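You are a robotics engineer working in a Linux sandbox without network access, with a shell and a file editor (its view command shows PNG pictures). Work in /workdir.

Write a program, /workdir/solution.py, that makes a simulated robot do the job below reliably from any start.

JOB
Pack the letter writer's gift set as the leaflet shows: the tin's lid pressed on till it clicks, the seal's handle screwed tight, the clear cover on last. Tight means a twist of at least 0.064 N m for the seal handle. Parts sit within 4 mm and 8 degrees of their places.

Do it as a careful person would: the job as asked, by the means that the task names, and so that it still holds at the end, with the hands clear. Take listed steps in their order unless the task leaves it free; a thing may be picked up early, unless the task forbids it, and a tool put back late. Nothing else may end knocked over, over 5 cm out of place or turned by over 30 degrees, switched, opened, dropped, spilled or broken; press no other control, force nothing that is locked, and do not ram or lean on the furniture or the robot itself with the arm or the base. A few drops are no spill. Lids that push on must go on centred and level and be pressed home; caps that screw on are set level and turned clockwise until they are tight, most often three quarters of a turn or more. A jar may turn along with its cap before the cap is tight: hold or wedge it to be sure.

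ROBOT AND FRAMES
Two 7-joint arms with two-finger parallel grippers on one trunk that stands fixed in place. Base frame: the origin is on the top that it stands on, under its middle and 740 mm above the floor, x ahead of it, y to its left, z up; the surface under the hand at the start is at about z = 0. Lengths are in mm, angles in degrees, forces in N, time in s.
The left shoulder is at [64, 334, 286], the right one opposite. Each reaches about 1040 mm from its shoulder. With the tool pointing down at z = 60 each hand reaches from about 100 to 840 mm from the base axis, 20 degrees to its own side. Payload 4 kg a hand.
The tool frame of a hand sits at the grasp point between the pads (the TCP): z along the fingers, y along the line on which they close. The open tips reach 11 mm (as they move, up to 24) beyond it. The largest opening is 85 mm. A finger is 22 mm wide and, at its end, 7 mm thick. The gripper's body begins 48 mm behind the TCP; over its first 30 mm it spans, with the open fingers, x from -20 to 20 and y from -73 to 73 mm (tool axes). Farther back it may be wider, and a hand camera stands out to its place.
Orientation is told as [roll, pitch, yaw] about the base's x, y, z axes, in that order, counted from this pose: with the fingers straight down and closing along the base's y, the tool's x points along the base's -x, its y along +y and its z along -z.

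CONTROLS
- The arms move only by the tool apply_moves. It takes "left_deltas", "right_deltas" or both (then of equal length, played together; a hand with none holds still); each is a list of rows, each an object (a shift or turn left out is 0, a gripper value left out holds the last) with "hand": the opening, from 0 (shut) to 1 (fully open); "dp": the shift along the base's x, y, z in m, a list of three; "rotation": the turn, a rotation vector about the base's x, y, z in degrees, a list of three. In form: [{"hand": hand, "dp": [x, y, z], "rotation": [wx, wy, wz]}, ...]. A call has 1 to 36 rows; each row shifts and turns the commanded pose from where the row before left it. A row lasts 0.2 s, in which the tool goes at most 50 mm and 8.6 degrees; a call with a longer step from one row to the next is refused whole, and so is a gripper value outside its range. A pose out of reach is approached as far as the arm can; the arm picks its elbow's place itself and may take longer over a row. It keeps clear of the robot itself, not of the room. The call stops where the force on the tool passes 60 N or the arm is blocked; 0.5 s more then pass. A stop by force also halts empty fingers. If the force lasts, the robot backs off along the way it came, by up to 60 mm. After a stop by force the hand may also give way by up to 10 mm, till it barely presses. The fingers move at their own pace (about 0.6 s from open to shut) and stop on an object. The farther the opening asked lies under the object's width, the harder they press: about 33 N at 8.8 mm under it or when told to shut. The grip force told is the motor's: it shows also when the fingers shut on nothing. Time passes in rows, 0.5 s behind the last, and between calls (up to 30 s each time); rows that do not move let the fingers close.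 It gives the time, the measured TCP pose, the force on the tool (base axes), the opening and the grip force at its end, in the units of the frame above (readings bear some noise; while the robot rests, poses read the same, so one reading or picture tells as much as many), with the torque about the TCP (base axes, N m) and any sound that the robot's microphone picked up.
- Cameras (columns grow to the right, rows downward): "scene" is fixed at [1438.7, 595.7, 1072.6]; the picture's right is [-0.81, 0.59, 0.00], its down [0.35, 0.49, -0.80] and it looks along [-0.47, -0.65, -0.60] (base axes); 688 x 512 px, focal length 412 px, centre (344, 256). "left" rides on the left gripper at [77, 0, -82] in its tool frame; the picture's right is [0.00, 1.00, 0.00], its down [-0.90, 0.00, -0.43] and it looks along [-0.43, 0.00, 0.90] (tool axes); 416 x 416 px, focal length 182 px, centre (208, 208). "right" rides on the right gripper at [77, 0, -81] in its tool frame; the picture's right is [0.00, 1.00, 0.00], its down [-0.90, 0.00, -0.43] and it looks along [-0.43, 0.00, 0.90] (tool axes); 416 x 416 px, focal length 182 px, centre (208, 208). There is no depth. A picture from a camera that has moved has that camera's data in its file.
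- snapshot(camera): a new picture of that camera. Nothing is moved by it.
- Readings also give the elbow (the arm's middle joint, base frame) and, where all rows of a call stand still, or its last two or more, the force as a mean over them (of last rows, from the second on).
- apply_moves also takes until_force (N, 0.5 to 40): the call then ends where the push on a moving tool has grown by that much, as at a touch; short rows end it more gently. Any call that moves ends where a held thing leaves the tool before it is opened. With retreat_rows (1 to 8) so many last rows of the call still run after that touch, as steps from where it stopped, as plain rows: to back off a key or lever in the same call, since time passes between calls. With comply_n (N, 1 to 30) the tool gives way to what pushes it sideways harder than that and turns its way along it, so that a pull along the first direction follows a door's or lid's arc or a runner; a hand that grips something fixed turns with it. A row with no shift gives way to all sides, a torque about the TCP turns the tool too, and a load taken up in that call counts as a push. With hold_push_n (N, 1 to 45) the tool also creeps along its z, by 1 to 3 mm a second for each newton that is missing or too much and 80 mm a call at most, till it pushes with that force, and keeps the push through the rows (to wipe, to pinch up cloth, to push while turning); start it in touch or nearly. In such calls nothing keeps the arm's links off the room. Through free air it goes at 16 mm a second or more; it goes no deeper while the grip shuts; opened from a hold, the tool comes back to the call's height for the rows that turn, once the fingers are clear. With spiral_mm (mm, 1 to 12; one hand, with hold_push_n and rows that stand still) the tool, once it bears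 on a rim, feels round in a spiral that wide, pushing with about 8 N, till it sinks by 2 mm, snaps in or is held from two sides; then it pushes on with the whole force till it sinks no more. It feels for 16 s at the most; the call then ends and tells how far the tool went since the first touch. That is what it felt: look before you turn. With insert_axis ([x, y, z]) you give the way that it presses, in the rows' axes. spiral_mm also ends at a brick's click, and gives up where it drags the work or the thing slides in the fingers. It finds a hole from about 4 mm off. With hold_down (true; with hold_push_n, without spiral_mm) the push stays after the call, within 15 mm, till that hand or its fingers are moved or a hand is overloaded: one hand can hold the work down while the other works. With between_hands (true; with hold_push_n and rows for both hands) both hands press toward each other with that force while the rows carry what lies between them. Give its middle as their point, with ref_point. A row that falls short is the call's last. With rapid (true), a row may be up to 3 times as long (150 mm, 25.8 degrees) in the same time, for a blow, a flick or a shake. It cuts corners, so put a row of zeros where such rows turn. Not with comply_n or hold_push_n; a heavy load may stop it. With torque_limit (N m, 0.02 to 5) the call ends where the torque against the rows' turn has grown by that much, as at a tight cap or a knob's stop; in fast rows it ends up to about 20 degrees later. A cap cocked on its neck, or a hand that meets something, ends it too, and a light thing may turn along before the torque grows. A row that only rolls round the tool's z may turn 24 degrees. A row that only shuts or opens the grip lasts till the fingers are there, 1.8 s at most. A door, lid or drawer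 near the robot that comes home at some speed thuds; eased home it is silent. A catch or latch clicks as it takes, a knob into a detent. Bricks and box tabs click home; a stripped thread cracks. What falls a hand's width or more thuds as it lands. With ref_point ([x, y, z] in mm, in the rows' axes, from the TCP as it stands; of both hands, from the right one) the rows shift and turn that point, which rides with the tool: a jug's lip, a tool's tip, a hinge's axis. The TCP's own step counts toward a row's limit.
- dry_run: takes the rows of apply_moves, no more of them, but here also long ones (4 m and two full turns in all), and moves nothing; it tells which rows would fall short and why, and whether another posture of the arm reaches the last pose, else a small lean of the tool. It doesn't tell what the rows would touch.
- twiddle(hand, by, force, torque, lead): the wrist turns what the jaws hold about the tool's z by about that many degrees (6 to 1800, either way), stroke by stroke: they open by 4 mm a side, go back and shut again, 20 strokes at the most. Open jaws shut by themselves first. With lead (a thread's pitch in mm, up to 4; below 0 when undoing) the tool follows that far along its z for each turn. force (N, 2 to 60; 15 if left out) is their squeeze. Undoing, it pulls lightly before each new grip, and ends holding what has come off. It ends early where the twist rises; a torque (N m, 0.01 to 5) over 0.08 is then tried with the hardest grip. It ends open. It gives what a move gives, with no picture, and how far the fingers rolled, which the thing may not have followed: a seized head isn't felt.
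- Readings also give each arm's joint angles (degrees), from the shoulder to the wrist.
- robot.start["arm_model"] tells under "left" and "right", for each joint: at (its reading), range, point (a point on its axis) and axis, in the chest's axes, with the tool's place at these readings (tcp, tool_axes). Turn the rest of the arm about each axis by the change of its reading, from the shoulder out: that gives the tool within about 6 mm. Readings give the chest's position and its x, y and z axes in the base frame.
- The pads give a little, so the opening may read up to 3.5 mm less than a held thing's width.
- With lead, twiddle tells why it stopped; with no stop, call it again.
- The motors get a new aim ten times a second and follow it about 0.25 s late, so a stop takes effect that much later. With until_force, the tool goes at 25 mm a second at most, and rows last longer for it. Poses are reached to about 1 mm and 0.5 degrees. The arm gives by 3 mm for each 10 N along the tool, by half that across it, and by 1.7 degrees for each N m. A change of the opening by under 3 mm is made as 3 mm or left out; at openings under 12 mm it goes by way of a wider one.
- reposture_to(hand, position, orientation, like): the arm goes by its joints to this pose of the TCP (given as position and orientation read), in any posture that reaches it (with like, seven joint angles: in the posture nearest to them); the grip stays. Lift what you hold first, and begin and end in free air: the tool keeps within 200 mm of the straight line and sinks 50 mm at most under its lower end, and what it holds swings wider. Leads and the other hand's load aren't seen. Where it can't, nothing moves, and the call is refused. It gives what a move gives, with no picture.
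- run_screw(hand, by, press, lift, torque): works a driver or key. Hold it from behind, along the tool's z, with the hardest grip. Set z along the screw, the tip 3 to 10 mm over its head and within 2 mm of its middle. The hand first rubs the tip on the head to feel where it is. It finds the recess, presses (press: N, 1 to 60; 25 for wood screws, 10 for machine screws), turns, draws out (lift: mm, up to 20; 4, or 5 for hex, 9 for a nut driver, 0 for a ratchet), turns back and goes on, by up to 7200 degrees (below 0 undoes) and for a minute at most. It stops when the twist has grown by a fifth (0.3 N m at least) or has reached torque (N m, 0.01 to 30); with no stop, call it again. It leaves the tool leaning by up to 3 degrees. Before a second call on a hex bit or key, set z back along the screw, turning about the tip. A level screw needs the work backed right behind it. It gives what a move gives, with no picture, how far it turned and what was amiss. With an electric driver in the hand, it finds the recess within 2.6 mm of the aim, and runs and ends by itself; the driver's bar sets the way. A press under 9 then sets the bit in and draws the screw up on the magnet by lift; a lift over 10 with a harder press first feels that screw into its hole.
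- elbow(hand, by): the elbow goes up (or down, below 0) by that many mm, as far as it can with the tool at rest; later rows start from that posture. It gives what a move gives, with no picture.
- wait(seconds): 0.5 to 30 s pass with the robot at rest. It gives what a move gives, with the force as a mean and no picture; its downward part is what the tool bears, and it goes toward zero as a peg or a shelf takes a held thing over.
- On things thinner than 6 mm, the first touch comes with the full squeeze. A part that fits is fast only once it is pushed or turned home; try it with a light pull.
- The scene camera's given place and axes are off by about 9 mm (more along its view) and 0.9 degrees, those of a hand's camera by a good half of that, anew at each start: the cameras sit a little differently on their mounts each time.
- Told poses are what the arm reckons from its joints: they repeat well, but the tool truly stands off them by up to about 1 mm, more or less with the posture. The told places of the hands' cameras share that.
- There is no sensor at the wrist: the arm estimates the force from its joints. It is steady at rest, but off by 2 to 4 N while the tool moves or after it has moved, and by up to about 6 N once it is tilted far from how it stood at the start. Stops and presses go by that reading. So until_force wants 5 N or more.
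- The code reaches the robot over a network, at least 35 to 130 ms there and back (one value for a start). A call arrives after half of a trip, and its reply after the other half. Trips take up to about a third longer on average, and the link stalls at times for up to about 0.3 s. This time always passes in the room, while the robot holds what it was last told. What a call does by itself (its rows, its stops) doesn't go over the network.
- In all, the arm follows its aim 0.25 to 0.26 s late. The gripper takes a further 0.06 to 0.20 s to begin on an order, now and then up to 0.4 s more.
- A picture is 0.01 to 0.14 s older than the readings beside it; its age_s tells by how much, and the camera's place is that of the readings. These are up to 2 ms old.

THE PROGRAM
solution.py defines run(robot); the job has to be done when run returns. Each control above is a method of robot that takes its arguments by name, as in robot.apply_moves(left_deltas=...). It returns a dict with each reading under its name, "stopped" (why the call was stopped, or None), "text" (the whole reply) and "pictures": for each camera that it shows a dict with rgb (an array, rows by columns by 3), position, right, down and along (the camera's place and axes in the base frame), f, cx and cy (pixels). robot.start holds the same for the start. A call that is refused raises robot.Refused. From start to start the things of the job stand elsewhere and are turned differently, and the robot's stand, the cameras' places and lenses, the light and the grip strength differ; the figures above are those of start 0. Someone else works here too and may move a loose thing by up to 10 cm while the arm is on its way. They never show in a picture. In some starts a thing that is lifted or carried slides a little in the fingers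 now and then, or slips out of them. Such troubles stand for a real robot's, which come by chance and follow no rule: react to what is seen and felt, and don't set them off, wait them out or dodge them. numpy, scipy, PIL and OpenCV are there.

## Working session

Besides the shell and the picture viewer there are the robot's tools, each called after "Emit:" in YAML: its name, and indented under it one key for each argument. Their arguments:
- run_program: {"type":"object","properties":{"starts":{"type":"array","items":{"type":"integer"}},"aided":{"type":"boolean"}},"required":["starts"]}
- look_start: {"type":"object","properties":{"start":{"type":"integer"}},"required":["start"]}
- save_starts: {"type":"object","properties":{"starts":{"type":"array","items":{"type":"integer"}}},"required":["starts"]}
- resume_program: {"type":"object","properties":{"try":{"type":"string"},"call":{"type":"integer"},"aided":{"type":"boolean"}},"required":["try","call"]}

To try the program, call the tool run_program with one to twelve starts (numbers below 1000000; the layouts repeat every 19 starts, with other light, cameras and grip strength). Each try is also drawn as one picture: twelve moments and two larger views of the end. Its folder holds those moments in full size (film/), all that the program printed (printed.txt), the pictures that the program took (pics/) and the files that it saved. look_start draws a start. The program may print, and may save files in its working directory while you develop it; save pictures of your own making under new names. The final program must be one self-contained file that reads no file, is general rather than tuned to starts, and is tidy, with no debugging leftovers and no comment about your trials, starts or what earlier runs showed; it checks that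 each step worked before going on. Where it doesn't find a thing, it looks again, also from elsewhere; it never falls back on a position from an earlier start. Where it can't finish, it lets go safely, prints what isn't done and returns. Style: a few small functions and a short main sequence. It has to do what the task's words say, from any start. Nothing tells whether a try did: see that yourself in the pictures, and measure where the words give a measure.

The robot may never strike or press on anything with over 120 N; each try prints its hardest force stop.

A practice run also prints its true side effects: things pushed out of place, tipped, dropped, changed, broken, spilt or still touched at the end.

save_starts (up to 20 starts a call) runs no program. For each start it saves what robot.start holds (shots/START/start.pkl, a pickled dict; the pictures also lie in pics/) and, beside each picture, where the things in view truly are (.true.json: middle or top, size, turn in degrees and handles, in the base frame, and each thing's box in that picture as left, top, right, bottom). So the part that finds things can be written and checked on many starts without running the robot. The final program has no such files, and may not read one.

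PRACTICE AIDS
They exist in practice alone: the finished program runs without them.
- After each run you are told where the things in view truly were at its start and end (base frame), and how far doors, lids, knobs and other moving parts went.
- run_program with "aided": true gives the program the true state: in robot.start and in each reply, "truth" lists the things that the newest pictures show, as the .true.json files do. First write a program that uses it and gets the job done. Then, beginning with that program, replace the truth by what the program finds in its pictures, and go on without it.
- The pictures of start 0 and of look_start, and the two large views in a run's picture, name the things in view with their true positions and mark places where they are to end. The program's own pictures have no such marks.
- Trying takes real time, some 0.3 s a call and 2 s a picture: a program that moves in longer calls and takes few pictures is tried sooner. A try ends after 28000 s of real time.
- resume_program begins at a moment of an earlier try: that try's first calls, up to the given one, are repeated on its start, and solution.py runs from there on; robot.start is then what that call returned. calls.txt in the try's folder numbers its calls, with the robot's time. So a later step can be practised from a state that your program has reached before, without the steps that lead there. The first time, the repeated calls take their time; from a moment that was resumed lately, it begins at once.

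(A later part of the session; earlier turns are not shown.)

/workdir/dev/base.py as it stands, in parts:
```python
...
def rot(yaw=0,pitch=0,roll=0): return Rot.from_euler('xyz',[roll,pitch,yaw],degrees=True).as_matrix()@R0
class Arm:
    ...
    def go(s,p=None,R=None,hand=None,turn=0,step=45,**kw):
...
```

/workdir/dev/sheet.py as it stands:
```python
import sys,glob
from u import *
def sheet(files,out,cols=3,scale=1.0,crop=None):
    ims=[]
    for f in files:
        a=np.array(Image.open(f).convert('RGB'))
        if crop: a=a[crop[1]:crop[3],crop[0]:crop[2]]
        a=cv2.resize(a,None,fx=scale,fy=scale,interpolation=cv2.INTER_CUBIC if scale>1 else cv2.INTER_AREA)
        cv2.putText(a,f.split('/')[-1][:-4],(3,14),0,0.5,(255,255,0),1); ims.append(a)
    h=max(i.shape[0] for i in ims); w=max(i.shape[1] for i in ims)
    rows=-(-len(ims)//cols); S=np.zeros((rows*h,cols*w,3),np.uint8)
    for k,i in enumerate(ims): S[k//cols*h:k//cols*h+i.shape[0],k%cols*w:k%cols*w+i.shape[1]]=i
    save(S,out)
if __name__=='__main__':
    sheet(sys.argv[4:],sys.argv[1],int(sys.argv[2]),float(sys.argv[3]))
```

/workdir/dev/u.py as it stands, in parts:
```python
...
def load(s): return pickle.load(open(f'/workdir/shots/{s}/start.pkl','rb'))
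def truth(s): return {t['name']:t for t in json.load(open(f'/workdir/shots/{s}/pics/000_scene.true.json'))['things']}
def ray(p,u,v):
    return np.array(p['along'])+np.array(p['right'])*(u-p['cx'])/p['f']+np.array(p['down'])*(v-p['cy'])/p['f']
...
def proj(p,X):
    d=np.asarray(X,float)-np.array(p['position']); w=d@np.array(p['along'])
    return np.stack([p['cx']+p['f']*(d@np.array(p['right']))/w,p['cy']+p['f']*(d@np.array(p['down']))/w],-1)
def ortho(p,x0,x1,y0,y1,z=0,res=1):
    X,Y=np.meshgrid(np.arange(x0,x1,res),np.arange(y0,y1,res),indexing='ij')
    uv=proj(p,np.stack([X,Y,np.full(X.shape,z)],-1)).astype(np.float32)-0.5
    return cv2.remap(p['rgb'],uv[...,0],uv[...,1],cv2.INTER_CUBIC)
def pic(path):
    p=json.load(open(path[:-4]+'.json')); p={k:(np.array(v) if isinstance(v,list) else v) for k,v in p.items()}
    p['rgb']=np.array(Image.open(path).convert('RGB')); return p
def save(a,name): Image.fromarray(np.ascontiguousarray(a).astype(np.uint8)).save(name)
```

View /tmp/a.png

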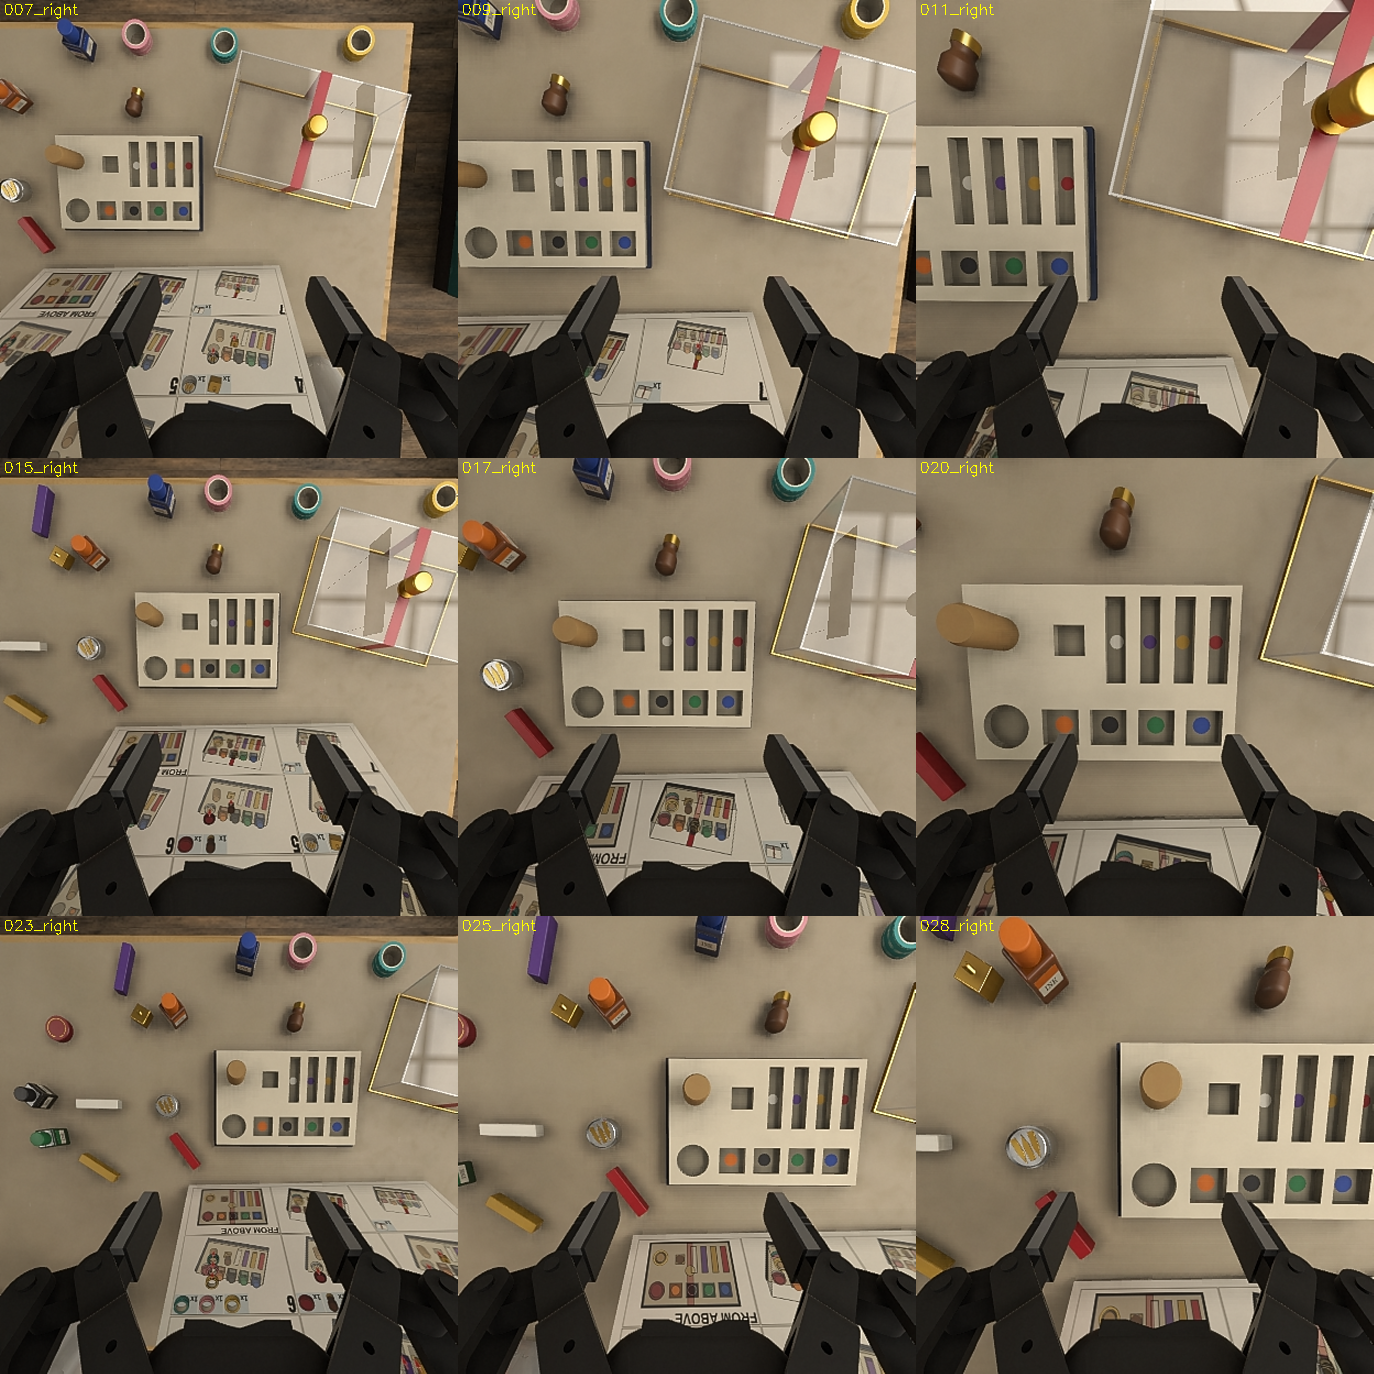

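```bash
cd /workdir/dev; python3 -c "
from u import *
d=load(0);p=d['pictures']['scene']
def hity(u,v,y):
    r=ray(p,330+u/4,180+v/4);o=p['position'];return (o+r*(y-o[1])/r[1]).round()
print(hity(825,577,170),hity(1008,290,170),hity(928,495,170),hity(465,350,-245),hity(605,90,-245))
"
cd ..; cat > solution.py <<'E'
import sys; sys.path.insert(0,'/workdir/dev')
from base import *
def run(robot):
    a=Arm(robot,'right'); b=Arm(robot,'left')
    def snap(c='right'):
        return robot.snapshot(camera=c)
    b.go([460,480,300])
    for y in (-170,-40,90):
        for x,z in ((290,280),(335,190),(375,100)):
            a.go([x,y,z],rot(0,25)); snap()
        a.go([380,y,280])
    a.go([450,-100,250],rot(0,0))
    a.go([548,-12,100],rot(0,0)); snap()
    a.go([548,-12,45],rot(0,0)); snap()
    a.go([590,-12,45],rot(-20,0)); snap()
    a.go([590,-12,200],rot(0,0))
    a.go([520,-276,200],rot(0,0)); snap()
    a.go([560,-276,140],rot(0,0)); snap()
    a.go([450,-200,250],rot(0,0))
    for p in ([570,236,60],[430,197,60],[550,375,60],[440,408,80]):
        b.go([p[0],p[1],130]); b.go(p); snap('left'); b.go([p[0],p[1],130])
E
```

```text
[288. 170.  -0.] [155. 170. 259.] [133. 170.  13.] [ 301. -245.   -5.] [ 157. -245.  258.]
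```

```bash
cd /workdir; sed -i 's/((290,280),(335,190),(375,100))/((240,240),(280,150),(320,70))/' solution.py
```

```text
(no output)
```

Emit:
run_program:
  starts: [0]

```text
start 0: the program ran to its end; ended at 52 s after 51 calls; force stops 0; side effects: none; picture: runs/003_start0/film.png
truly, at the start (base frame, mm): small blue ink bottle middle [633.0, 68.0, 23.0], turned -15.0 degrees; small green ink bottle middle [354.0, 390.0, 23.0], turned 98.0 degrees; small black ink bottle middle [422.0, 408.0, 23.0], turned -40.0 degrees; small orange ink bottle middle [554.0, 182.0, 23.0], turned -139.0 degrees; red wax stick middle [332.0, 170.0, 8.0], turned -54.0 degrees; gold wax stick middle [302.0, 320.0, 8.0], turned 145.0 degrees; purple wax stick middle [621.0, 262.0, 8.0], turned 76.0 degrees; white wax stick middle [411.0, 315.0, 8.0], turned 179.0 degrees; teal tape roll middle [637.0, -156.0, 8.0], turned 34.0 degrees; pink tape roll middle [648.0, -18.0, 8.0], turned 13.0 degrees; yellow tape roll middle [640.0, -367.0, 8.0], turned -36.0 degrees; nib tin middle [408.0, 197.0, 11.0], turned 114.0 degrees; seal die middle [552.0, 236.0, 12.0], turned 58.0 degrees; clear cover middle [485.0, -276.0, 46.0], turned 77.0 degrees; tin lid middle [533.0, 375.0, 5.0], turned -115.0 degrees; seal handle middle [548.0, -12.0, 12.0], turned -15.0 degrees
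truly, at the end (base frame, mm): small blue ink bottle middle [633.0, 68.0, 23.0], turned -15.0 degrees; small green ink bottle middle [354.0, 390.0, 23.0], turned 98.0 degrees; small black ink bottle middle [422.0, 408.0, 23.0], turned -40.0 degrees; small orange ink bottle middle [554.0, 182.0, 23.0], turned -139.0 degrees; red wax stick middle [332.0, 170.0, 8.0], turned -54.0 degrees; gold wax stick middle [302.0, 320.0, 8.0], turned 145.0 degrees; purple wax stick middle [621.0, 262.0, 8.0], turned 76.0 degrees; white wax stick middle [411.0, 315.0, 8.0], turned 179.0 degrees; teal tape roll middle [637.0, -156.0, 8.0], turned 34.0 degrees; pink tape roll middle [648.0, -18.0, 8.0], turned 13.0 degrees; yellow tape roll middle [640.0, -367.0, 8.0], turned -36.0 degrees; nib tin middle [408.0, 197.0, 11.0], turned 114.0 degrees; seal die middle [552.0, 236.0, 12.0], turned 58.0 degrees; clear cover middle [485.0, -276.0, 46.0], turned 77.0 degrees; tin lid middle [533.0, 375.0, 5.0], turned -115.0 degrees; seal handle middle [548.0, -12.0, 12.0], turned -15.0 degrees
, -24.6, 88.5, 17.8, 57.3, 159.2] stop=None pics=[] rt=1.1
[34.5] right n=4 p=[448.7, -199.6, 250.4] o=[0.0, 0.0, 0.0] F=[0.3, 0.1, 0.1] M=[0.07, 0.19, 0.02] op=85.2 g=0.0 q=[-4.3, 19.9, -30.8, 96.2, 11.0, 66.8, 150.7] stop=None pics=[] rt=1.5
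[36.8] left n=8 p=[570.5, 235.8, 129.8] o=[0.1, 0.1, 0.1] F=[-1.1, 0.2, -0.7] M=[0.05, -0.06, 0.08] op=85.2 g=0.0 q=[41.2, 47.8, 56.0, 87.6, -41.6, 67.3, -157.4] stop=None pics=[] rt=2.3
[37.8] left n=2 p=[569.9, 237.0, 60.3] o=[0.0, 0.0, 0.1] F=[0.1, -0.4, 0.8] M=[0.16, -0.07, 0.12] op=85.2 g=0.2 q=[39.6, 53.6, 52.6, 91.3, -47.6, 59.9, -153.0] stop=None pics=[] rt=1.2
[38.9] left n=2 p=[570.0, 236.5, 131.0] o=[0.0, -0.1, 0.1] F=[-0.4, 0.9, 1.5] M=[-0.07, -0.31, -0.05] op=85.2 g=0.1 q=[41.3, 47.8, 56.5, 87.8, -42.0, 67.5, -156.9] stop=None pics=[] rt=1.5
[40.3] left n=4 p=[430.1, 196.9, 130.6] o=[0.0, -0.2, 0.1] F=[0.3, -0.3, 1.2] M=[0.11, -0.2, -0.1] op=85.2 g=0.1 q=[61.9, 36.3, 62.8, 113.3, -39.8, 55.2, -159.1] stop=None pics=[] rt=2.0
[42.0] left n=2 p=[430.1, 195.5, 60.3] o=[0.0, 0.0, 0.1] F=[-1.5, 0.9, 0.5] M=[-0.25, -0.23, 0.12] op=85.2 g=0.1 q=[56.0, 43.2, 54.2, 116.9, -49.8, 46.7, -151.7] stop=None pics=[] rt=2.4
[43.8] left n=2 p=[431.0, 196.9, 130.2] o=[0.0, 0.0, 0.1] F=[-0.9, 0.7, -0.9] M=[-0.07, -0.34, -0.04] op=85.2 g=0.1 q=[61.4, 36.3, 62.3, 113.0, -39.6, 55.4, -159.4] stop=None pics=[] rt=2.5
[45.5] left n=5 p=[550.2, 375.5, 129.9] o=[-0.1, 0.1, 0.0] F=[-0.5, 1.1, 0.1] M=[0.03, -0.21, -0.01] op=85.2 g=0.0 q=[27.2, 44.9, 56.1, 93.5, -40.6, 64.3, -140.2] stop=None pics=[] rt=2.9
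[46.4] left n=2 p=[550.9, 374.8, 60.1] o=[0.0, 0.0, 0.1] F=[-0.1, 0.1, 1.2] M=[-0.04, -0.01, 0.05] op=85.2 g=0.1 q=[24.8, 50.7, 51.2, 96.9, -46.6, 56.2, -136.2] stop=None pics=[] rt=1.4
[47.5] left n=2 p=[550.1, 374.7, 130.8] o=[0.0, -0.1, 0.0] F=[-1.4, 0.0, -1.1] M=[0.03, -0.36, -0.21] op=85.2 g=0.2 q=[27.2, 44.5, 55.8, 93.7, -40.3, 63.9, -140.5] stop=None pics=[] rt=1.2
[48.8] left n=3 p=[439.9, 407.5, 130.8] o=[-0.1, -0.1, 0.1] F=[0.2, -0.9, -0.6] M=[0.14, -0.23, -0.01] op=85.2 g=0.1 q=[29.5, 34.4, 60.3, 114.1, -37.8, 53.6, -129.6] stop=None pics=[] rt=2.1
[49.7] left n=2 p=[440.4, 408.3, 80.3] o=[0.0, 0.0, 0.1] F=[-1.5, -0.2, 0.6] M=[-0.04, -0.32, -0.02] op=85.2 g=0.0 q=[25.0, 39.6, 54.3, 116.9, -44.8, 47.2, -124.0] stop=None pics=[] rt=1.3
[51.5] left n=2 p=[440.4, 408.1, 130.3] o=[0.0, 0.0, 0.1] F=[-0.5, 0.4, 0.5] M=[0.09, -0.21, -0.05] op=85.2 g=0.0 q=[29.3, 34.5, 60.1, 114.0, -37.6, 53.6, -129.7] stop=None pics=[] rt=2.5
```

```bash
cd /workdir/dev; ls ../runs/003_start0/pics/*.png; cat > leaf.py <<'E'
from u import *
import glob
fs=sorted(glob.glob('../runs/003_start0/pics/0*_right.png'))[1:10]
O=np.array([277.,-255,0]); e1=np.array([-9,430,0.]);e1/=np.linalg.norm(e1); e2=np.array([-0.46,-0.01,0.888])
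res=0.3
A,B=np.meshgrid(np.arange(-10,445,res),np.arange(310,-10,-res))
X=O+A[...,None]*e1+B[...,None]*e2
best=np.zeros(A.shape); out=np.zeros(A.shape+(3,),np.uint8)
for f in fs:
    p=pic(f); uv=proj(p,X).astype(np.float32)-.5
    w=(X-p['position'])@p['along']
    ok=(uv[...,0]>1)&(uv[...,0]<414)&(uv[...,1]>1)&(uv[...,1]<245)&(w>0)
    im=cv2.remap(p['rgb'],uv[...,0],uv[...,1],cv2.INTER_CUBIC)
    sc=ok/np.linalg.norm(X-p['position'],axis=-1)
    m=sc>best; out[m]=im[m]; best=np.maximum(best,sc)
save(out,'/tmp/a.png')
E
python3 leaf.py;  python3 sheet.py /tmp/b.png 3 1.1 $(ls ../runs/003_start0/pics/0*_right.png | sed -n 2,10p)
```

```text
../runs/003_start0/pics/000_left.png
../runs/003_start0/pics/000_right.png
../runs/003_start0/pics/000_scene.png
../runs/003_start0/pics/003_right.png
../runs/003_start0/pics/005_right.png
../runs/003_start0/pics/008_right.png
../runs/003_start0/pics/011_right.png
../runs/003_start0/pics/013_right.png
../runs/003_start0/pics/016_right.png
../runs/003_start0/pics/019_right.png
../runs/003_start0/pics/022_right.png
../runs/003_start0/pics/024_right.png
../runs/003_start0/pics/029_right.png
../runs/003_start0/pics/031_right.png
../runs/003_start0/pics/033_right.png
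../runs/003_start0/pics/037_right.png
../runs/003_start0/pics/039_right.png
../runs/003_start0/pics/044_left.png
../runs/003_start0/pics/049_left.png
../runs/003_start0/pics/053_left.png
../runs/003_start0/pics/058_left.png
```

View /tmp/a.png

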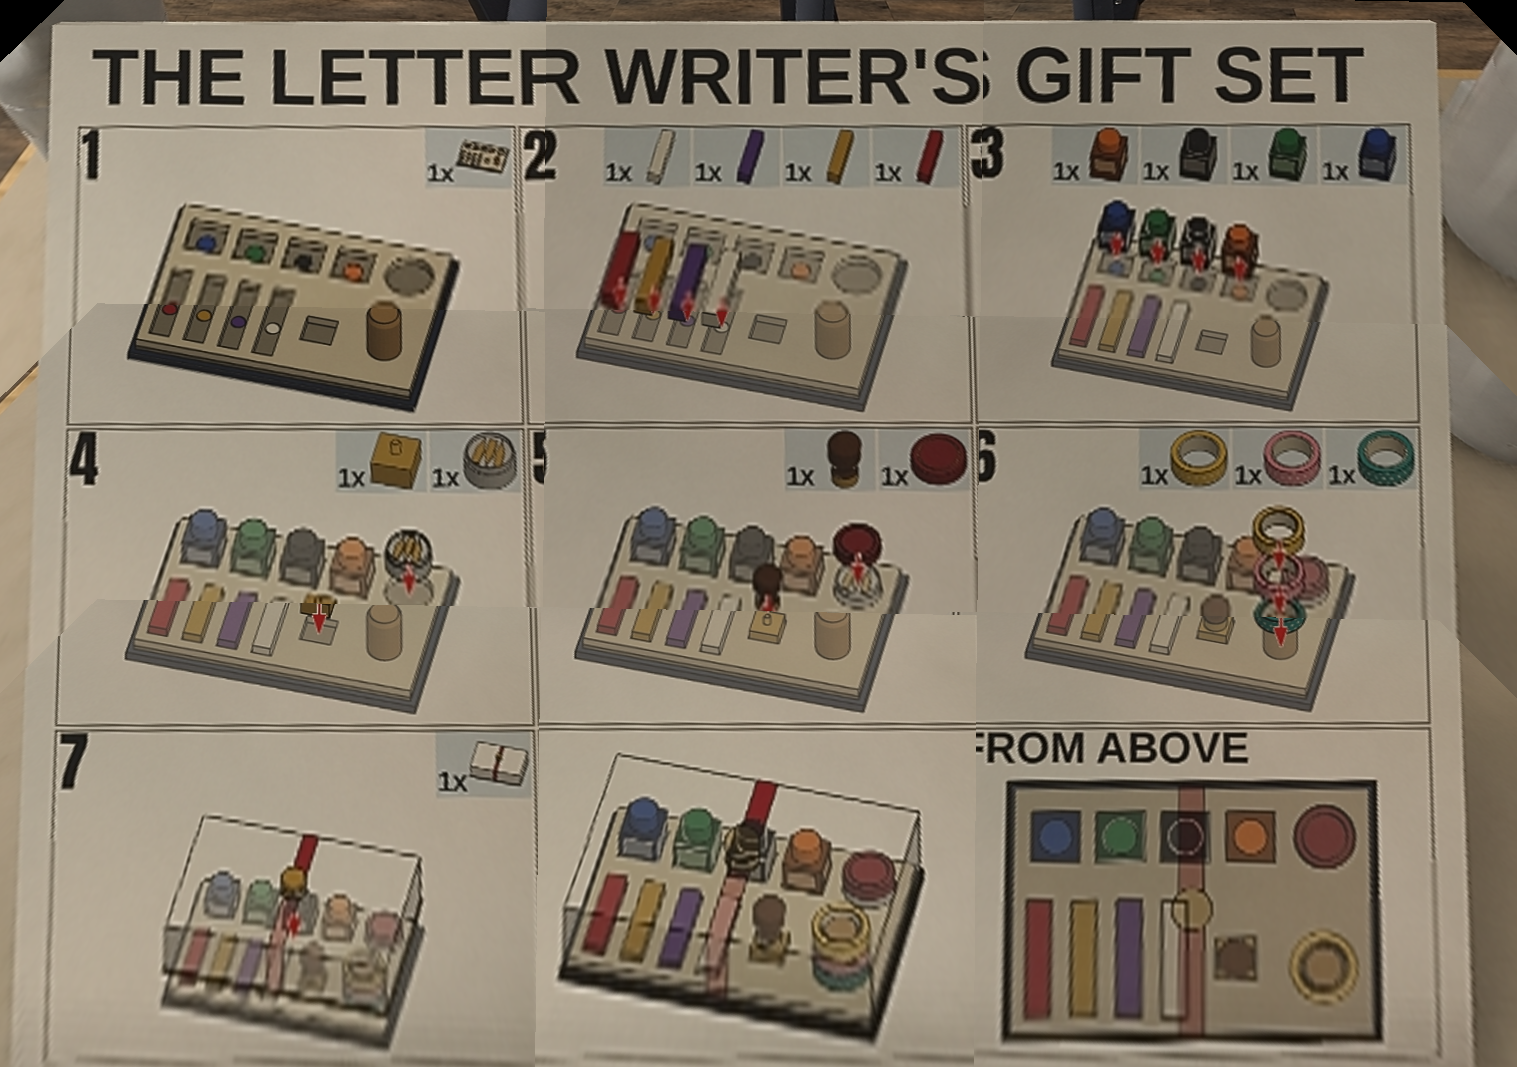

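```bash
cd /workdir/dev; P=../runs/003_start0/pics; python3 -c "
from sheet import *
P='$P/'
sheet([P+f+'.png' for f in ['031_right','033_right','044_left','049_left','053_left','058_left']],'/tmp/a.png',3,2.0,(88,20,328,280))
sheet([P+f+'.png' for f in ['037_right','039_right']],'/tmp/b.png',2,1.8)
"
```

```text
(no output)
```

View /tmp/a.png

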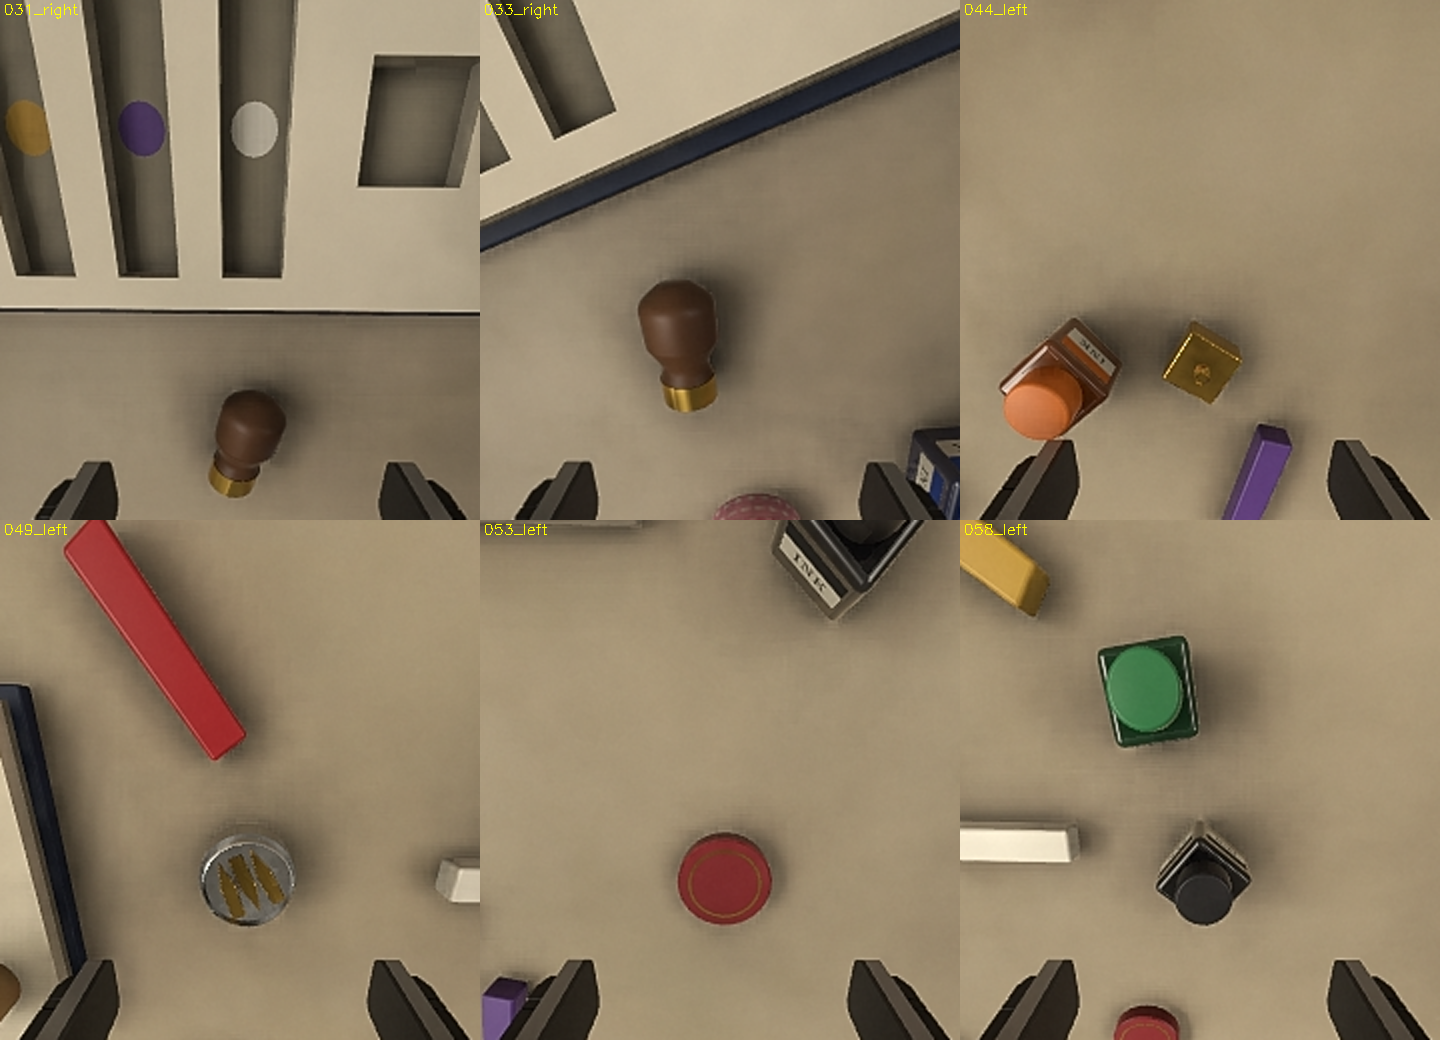

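View /tmp/b.png

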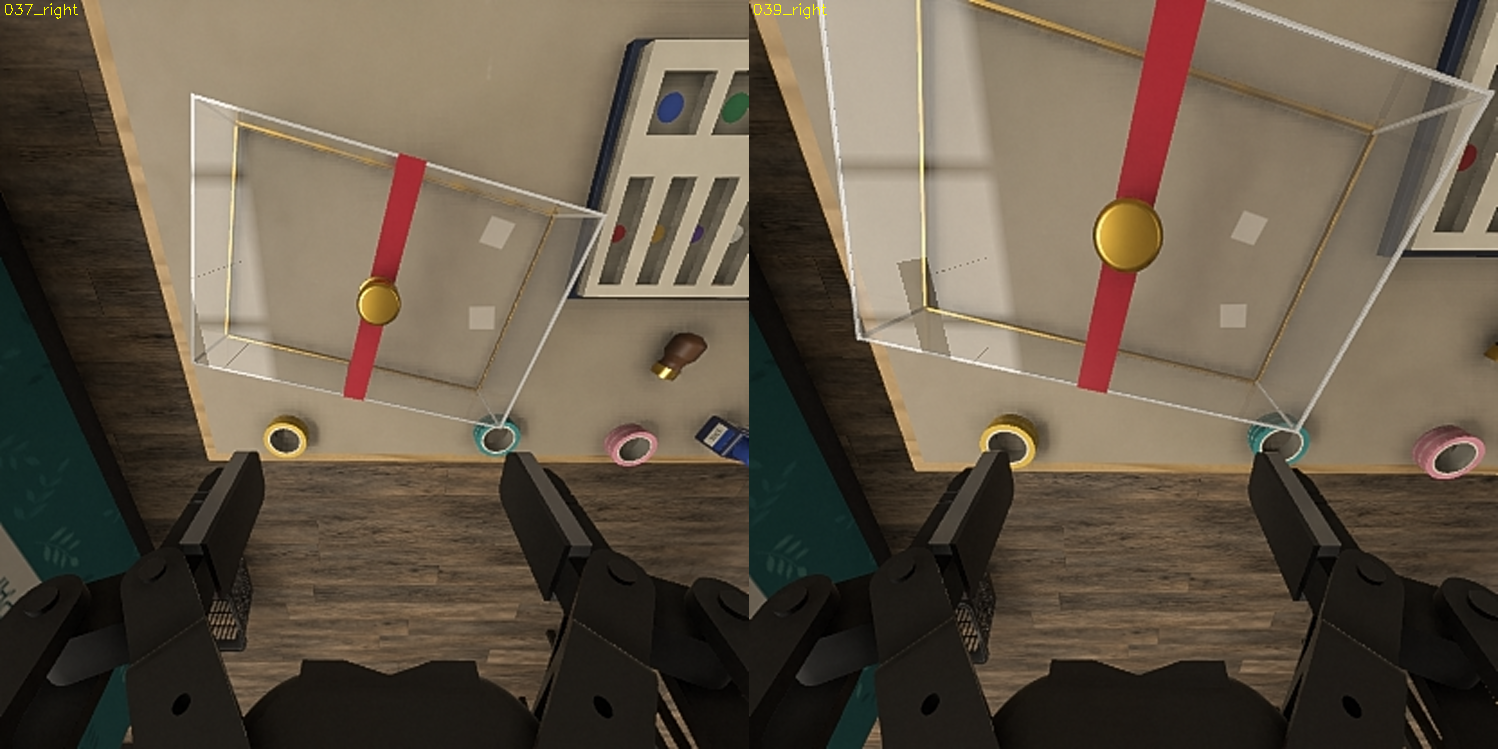

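```bash
cd /workdir/dev; python3 -c "
from u import *
for s in range(19):
    t=truth(s); d=load(s)
    p=d['pictures']
    out=[]
    for side in ('left','right'):
        from base import rot
        o=d[side+'_orientation']; R=rot(o[2],o[1],o[0]); c=R.T@(p[side]['position']-np.array(d[side+'_position'])); al=R.T@p[side]['along']
        out.append((c.round(1).tolist(),al.round(3).tolist()))
    print(s,[(k,v['tilt'],v['yaw'],v['foot_top_z']) for k,v in t.items() if v['tilt']], t['clear cover']['yaw'], out)
"
python3 -c "
from u import *
p=pic('../runs/002_start0/pics/020_right.png')
save(ortho(p,330,520,-135,135,20,0.2),'/tmp/a.png')
"
```

```text
0 [('seal handle', 84, -15.0, [-2.0, 26.0])] 77.0 [([76.3, 0.7, -80.9], [-0.43, -0.002, 0.903]), ([76.7, 0.8, -81.6], [-0.431, -0.002, 0.902])]
1 [('seal handle', 84, -135.0, [-2.0, 26.0])] 180.0 [([77.8, -0.2, -80.9], [-0.43, 0.001, 0.903]), ([77.5, -0.1, -81.6], [-0.431, 0.0, 0.902])]
2 [('seal handle', 84, -98.0, [-2.0, 26.0])] 48.0 [([77.3, 0.4, -80.7], [-0.43, -0.001, 0.903]), ([77.5, 0.4, -81.4], [-0.429, -0.0, 0.903])]
3 [('seal handle', 84, -157.0, [-2.0, 26.0])] 71.0 [([77.4, -0.3, -81.0], [-0.431, 0.001, 0.902]), ([77.6, -0.1, -81.4], [-0.431, 0.0, 0.902])]
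4 [('seal handle', 84, -173.0, [-2.0, 26.0])] 140.0 [([76.9, 0.7, -80.9], [-0.43, 0.0, 0.903]), ([77.0, 0.5, -81.4], [-0.43, 0.0, 0.903])]
5 [('seal handle', 84, 126.0, [-2.0, 26.0])] 108.0 [([77.5, -0.3, -80.7], [-0.431, 0.002, 0.902]), ([77.3, -0.5, -81.5], [-0.43, 0.001, 0.903])]
6 [('seal handle', 84, -112.0, [-2.0, 26.0])] 135.0 [([77.2, 0.3, -81.2], [-0.428, -0.001, 0.904]), ([77.3, 0.2, -81.4], [-0.429, -0.002, 0.903])]
7 [('seal handle', 84, 121.0, [-2.0, 26.0])] 127.0 [([77.3, -0.7, -80.8], [-0.43, -0.001, 0.903]), ([77.3, -0.6, -81.5], [-0.43, -0.001, 0.903])]
8 [('seal handle', 84, 72.0, [-2.0, 26.0])] -180.0 [([77.5, 0.3, -80.8], [-0.43, 0.0, 0.903]), ([77.4, 0.4, -81.5], [-0.429, 0.001, 0.903])]
9 [('seal handle', 84, -13.0, [-2.0, 26.0])] 139.0 [([76.9, 0.4, -81.1], [-0.431, -0.001, 0.902]), ([76.9, 0.6, -81.6], [-0.431, -0.001, 0.902])]
10 [('seal handle', 84, -133.0, [-2.0, 26.0])] 88.0 [([77.0, 0.9, -80.8], [-0.43, 0.0, 0.903]), ([77.0, 0.5, -81.4], [-0.43, 0.001, 0.903])]
11 [('seal handle', 84, 93.0, [-2.0, 26.0])] 139.0 [([77.3, 0.7, -80.6], [-0.431, 0.002, 0.902]), ([76.1, 0.7, -79.4], [-0.431, 0.001, 0.902])]
12 [('seal handle', 84, 37.0, [-2.0, 26.0])] -158.0 [([76.2, 0.5, -80.2], [-0.43, 0.003, 0.903]), ([77.0, 0.7, -81.3], [-0.431, 0.002, 0.902])]
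13 [('seal handle', 84, -157.0, [-2.0, 26.0])] 92.0 [([77.4, 0.2, -80.6], [-0.429, -0.001, 0.904]), ([77.5, 0.1, -81.5], [-0.428, -0.001, 0.904])]
14 [('seal handle', 84, 36.0, [-2.0, 26.0])] 13.0 [([77.0, -0.2, -80.7], [-0.431, 0.001, 0.902]), ([77.5, -0.7, -81.4], [-0.432, 0.001, 0.902])]
15 [('seal handle', 84, 5.0, [-2.0, 26.0])] -110.0 [([76.7, 0.9, -80.6], [-0.429, -0.001, 0.903]), ([76.5, 0.8, -81.5], [-0.43, 0.0, 0.903])]
16 [('seal handle', 84, 30.0, [-2.0, 26.0])] 136.0 [([77.2, -0.1, -81.0], [-0.429, 0.0, 0.903]), ([77.5, -0.2, -81.5], [-0.43, -0.001, 0.903])]
17 [('seal handle', 84, 86.0, [-2.0, 26.0])] 89.0 [([75.8, 0.0, -80.8], [-0.429, 0.001, 0.903]), ([76.3, -0.1, -81.6], [-0.43, 0.001, 0.903])]
18 [('seal handle', 84, -50.0, [-2.0, 26.0])] 91.0 [([77.1, -0.8, -81.2], [-0.429, -0.003, 0.904]), ([77.1, -0.8, -81.3], [-0.429, -0.002, 0.903])]
```

View /tmp/a.png

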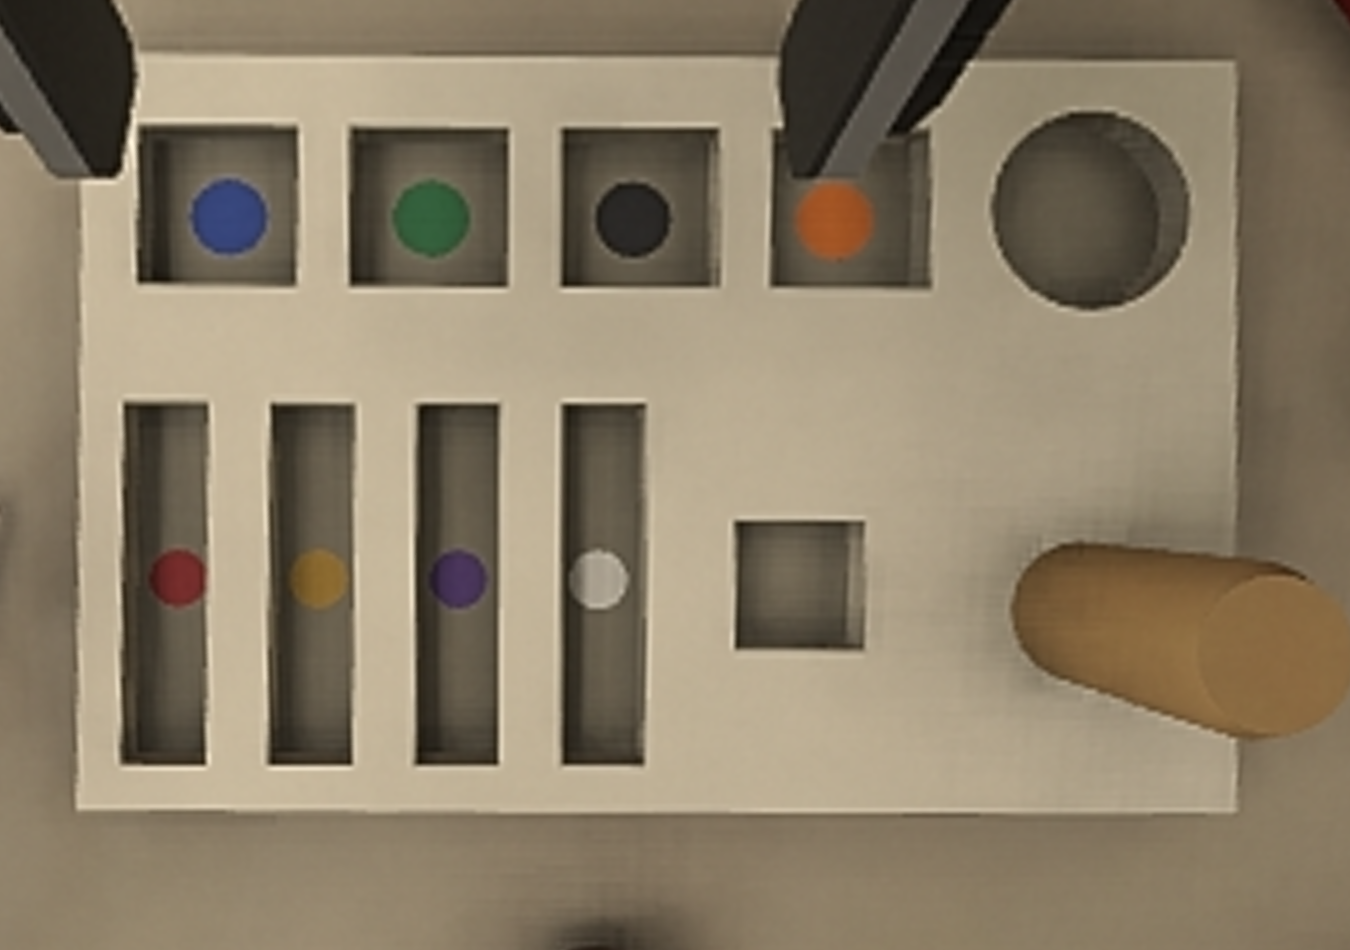

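```bash
cd /workdir/dev; cat > ba.py <<'E'
from u import *
import glob
from scipy.optimize import least_squares
from scipy.spatial.transform import Rotation as Rot
names='W L bx by0 bp bs tx ty tr sx sy0 sp sw sl dx dy ds'.split()
g0=np.array([151,231.5,-45.4,-88.1,42.2,32,-44.8,86.5,20,30,-98.7,29.3,17,72,30,28.3,26.])
def rect(cx,cy,w,l,sgn):
    P=[];N=[]
    for ax in (0,1):
        h=(w,l)[ax]/2; o=(l,w)[ax]/2
        n=int(round((l,w)[ax]/5/4)*4) if False else NS[(round(w/8),round(l/8),ax)]
        for s in (-1,1):
            for t in np.linspace(-o+2.5,o-2.5,n):
                p=[0,0];p[ax]=s*h;p[1-ax]=t; nn=[0,0];nn[ax]=s*sgn
                P.append([cx+p[0],cy+p[1]]);N.append(nn)
    return P,N
class D(dict):
    def __missing__(s,k): return max(3,int((k[1],k[0])[k[2]]*8/5))
NS=D()
def rect(cx,cy,w,l,sgn,nw,nl):
    P=[];N=[]
    for ax in (0,1):
        h=(w,l)[ax]/2; o=(l,w)[ax]/2; n=(nl,nw)[ax]
        for s in (-1,1):
            for t in np.linspace(-o+2.5,o-2.5,n):
                p=[0,0];p[ax]=s*h;p[1-ax]=t; nn=[0,0];nn[ax]=s*sgn
                P.append([cx+p[0],cy+p[1]]);N.append(nn)
    return P,N
def model(g):
    W,L,bx,by0,bp,bs,tx,ty,tr,sx,sy0,sp,sw,sl,dx,dy,ds=g
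    parts=[rect(0,0,W,L,-1,20,30)]+[rect(bx,by0+i*bp,bs,bs,1,6,6) for i in range(4)]+[rect(sx,sy0+i*sp,sl,sw,1,12,3) for i in range(4)]+[rect(dx,dy,ds,ds,1,5,5)]
    a=np.arange(24)*np.pi/12; c=np.c_[np.cos(a),np.sin(a)]
    parts.append((list([tx,ty]+tr*c),list(c)))
    P=np.array(sum([list(p[0]) for p in parts],[]),float); N=np.array(sum([list(p[1]) for p in parts],[]),float)
    return np.c_[P,np.zeros(len(P))],np.c_[N,np.zeros(len(P))]
def camproj(p,c,X):
    R=np.array([p['right'],p['down'],p['along']]).T
    Rc=R@Rot.from_rotvec(c[3:6],degrees=True).as_matrix(); o=p['position']+R@c[:3]
    d=(X-o)@Rc; xy=d[:,:2]/d[:,2:]
    r2=(xy**2).sum(1,keepdims=True)
    return xy*(1+c[7]*r2)*p['f']*(1+c[6])+[p['cx']-.5,p['cy']-.5]
def world(t,P,tr=True):
    return P@Rot.from_euler('zyx',t[3:6],degrees=True).as_matrix().T+(t[:3] if tr else 0)
def measure(p,c,t,g,reach):
    P,N=model(g); X=world(t,P); uv=camproj(p,c,X)
    T=camproj(p,c,world(t,P+np.cross([0,0,1],N)*.1))-uv; n=np.c_[T[:,1],-T[:,0]]; n/=np.linalg.norm(n,axis=1)[:,None]
    n*=np.sign(((camproj(p,c,world(t,P+N*.1))-uv)*n).sum(1))[:,None]
    s=np.arange(-reach-.5,reach+.51,.25); S=(uv[:,None]+s[None,:,None]*n[:,None]).astype(np.float32)
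    gr=cv2.GaussianBlur(p['rgb'].astype(np.float32).mean(2),(0,0),.7)
    pr=cv2.remap(gr,S[...,0],S[...,1],cv2.INTER_CUBIC); d=pr[:,4:]-pr[:,:-4]; s=s[2:-2]
    k=d.argmax(1); kk=np.clip(k,2,len(s)-3); i=np.arange(len(k))
    a,b,cc=d[i,kk-2],d[i,kk],d[i,kk+2]; off=s[kk]+.5*.5*(a-cc)/np.minimum(a-2*b+cc,-1e-3)
    ok=(k==kk)&(b>8)&(uv>4).all(1)&(uv[:,0]<411)&(uv[:,1]<245)
    return ok,uv+off[:,None]*n,n
if __name__=='__main__':
    fs=sorted(glob.glob('../runs/002_start0/pics/0*_right.png'))+sorted(glob.glob('../runs/003_start0/pics/0*_right.png'))[1:]
    ps=[pic(f) for f in fs]
    x=np.r_[np.zeros(8),421,1,20,0,0,0,g0]
    for reach in (8,5,3,2,2,2):
        M=[measure(p,x[:8],x[8:14],x[14:],reach) for p in ps]
        def res(x,sep=False):
            P,_=model(x[14:]); X=world(x[8:14],P)
            r=[((camproj(p,x[:8],X[ok])-q[ok])*n[ok]).sum(1) for p,(ok,q,n) in zip(ps,M)]
            return r if sep else np.concatenate(r+[(x[14:]-g0)*(10 if reach>4 else .01),x[6:8]*(1e3 if reach>4 else 1)])
        x=least_squares(res,x,loss='cauchy',f_scale=reach/6,x_scale='jac').x
        print(reach,x[:8].round(3),x[8:14].round(2),np.median(abs(res(x))))
    print(dict(zip(names,x[14:].round(2).tolist())))
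    for f,r in zip(fs,res(x,True)): print(f[-25:],len(r),np.median(abs(r)).round(2) if len(r) else '')
    pickle.dump(x,open('ba.pkl','wb'))
E
python3 ba.py
```

```text
8 [-2.625e+00 -5.678e+00  1.173e+00 -4.360e-01 -1.920e-01 -1.990e-01
 -1.000e-03  0.000e+00] [ 4.2086e+02 -4.9000e-01  1.9520e+01 -3.0000e-02  2.0000e-02  4.0000e-02] 0.14457487886627474
5 [-2.629e+00 -5.680e+00  9.170e-01 -4.420e-01 -1.880e-01 -1.950e-01
 -1.000e-03  0.000e+00] [ 4.2086e+02 -4.2000e-01  1.9650e+01 -5.0000e-02  9.0000e-02 -1.0000e-02] 0.1390832519689288
3 [-2.638 -5.678  0.874 -0.444 -0.186 -0.192 -0.     0.   ] [ 4.2086e+02 -3.6000e-01  1.9700e+01 -6.0000e-02  1.0000e-01 -2.0000e-02] 0.1344616083941232
2 [-2.635 -5.657  0.78  -0.443 -0.187 -0.19  -0.     0.   ] [ 4.2085e+02 -3.5000e-01  1.9750e+01 -6.0000e-02  9.0000e-02 -3.0000e-02] 0.13617449656948133
2 [-2.638 -5.653  0.766 -0.443 -0.186 -0.19  -0.     0.   ] [ 4.2084e+02 -3.5000e-01  1.9760e+01 -6.0000e-02  9.0000e-02 -3.0000e-02] 0.13686438961043773
2 [-2.639 -5.655  0.769 -0.443 -0.186 -0.19  -0.     0.   ] [ 4.2084e+02 -3.5000e-01  1.9760e+01 -6.0000e-02  9.0000e-02 -3.0000e-02] 0.13737732209270748
{'W': 150.11, 'L': 230.26, 'bx': -45.02, 'by0': -87.96, 'bp': 42.0, 'bs': 31.64, 'tx': -44.93, 'ty': 86.06, 'tr': 19.69, 'sx': 30.01, 'sy0': -98.01, 'sp': 29.01, 'sw': 16.74, 'sl': 71.78, 'dx': 29.96, 'dy': 28.1, 'ds': 25.85}
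start0/pics/000_right.png 356 0.14
start0/pics/002_right.png 357 0.08
start0/pics/005_right.png 357 0.15
start0/pics/007_right.png 354 0.19
start0/pics/009_right.png 334 0.24
start0/pics/011_right.png 200 0.15
start0/pics/015_right.png 360 0.13
start0/pics/017_right.png 356 0.11
start0/pics/020_right.png 258 0.13
start0/pics/023_right.png 360 0.1
start0/pics/025_right.png 360 0.14
start0/pics/028_right.png 221 0.14
start0/pics/031_right.png 360 0.09
start0/pics/003_right.png 0 
start0/pics/005_right.png 0 
start0/pics/008_right.png 0 
start0/pics/011_right.png 0 
start0/pics/013_right.png 0 
start0/pics/016_right.png 0 
start0/pics/019_right.png 0 
start0/pics/022_right.png 0 
start0/pics/024_right.png 0 
start0/pics/029_right.png 190 0.1
start0/pics/031_right.png 143 0.2
start0/pics/033_right.png 67 0.14
start0/pics/037_right.png 179 0.11
start0/pics/039_right.png 34 0.09
```

```bash
cd /workdir/dev; cat > m1.py <<'E'
from ba import *
x=pickle.load(open('ba.pkl','rb'))
def fix(p):
    R=np.array([p['right'],p['down'],p['along']]).T; c=x[:6]
    Rc=R@Rot.from_rotvec(c[3:6],degrees=True).as_matrix(); q=dict(p)
    q['position']=p['position']+R@c[:3]; q['right'],q['down'],q['along']=Rc.T; return q
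def P(r,n): return fix(pic(f'../runs/{r:03d}_start0/pics/{n:03d}_right.png'))
T=np.array([420.84,-.35,0])
def blobtri(ps,guess,colour_fn,rad):
    A=[];b=[]
    for p in ps:
        uv=proj(p,guess)
        if not(10<uv[0]<406 and 10<uv[1]<240): continue
        m=colour_fn(p['rgb'].astype(float)); yy,xx=np.mgrid[:416,:416]+.5
        r=rad*182/((guess-p['position'])@p['along'])
        m&=np.hypot(xx-uv[0],yy-uv[1])<r
        d=ray(p,xx[m].mean(),yy[m].mean()); d/=np.linalg.norm(d); M=np.eye(3)-np.outer(d,d); A.append(M);b.append(M@p['position'])
    return np.linalg.lstsq(np.vstack(A),np.concatenate(b),rcond=None)[0]-T
if __name__=='__main__':
    ps=[P(2,n) for n in (0,2,5,7,9,11,15,17,20,23,25,28,31)]
    print('green dot',blobtri(ps,T+[-45,-46,10],lambda a:a[...,1]>a[...,0]*1.3,14))
    print('purple dot',blobtri([P(2,n) for n in (7,15,17,20)]+[P(3,31)],T+[30,-40,10],lambda a:a[...,2]>a[...,1]*1.15,12))
    out=[]
    for z in (20,62,66,70):
        out.append(np.hstack([ortho(P(*k),T[0]+5,T[0]+65,T[1]+56,T[1]+116,z,.2) for k in ((2,28),(2,20),(2,17),(2,2))]))
    o=np.vstack(out); o[150::300]//=2; o[:,150::300]//=2
    save(o,'/tmp/a.png')
E
python3 m1.py
```

```text
green dot [-45.04428605 -45.86132354  12.07015908]
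purple dot [ 29.78265771 -40.05764788  12.35533345]
```

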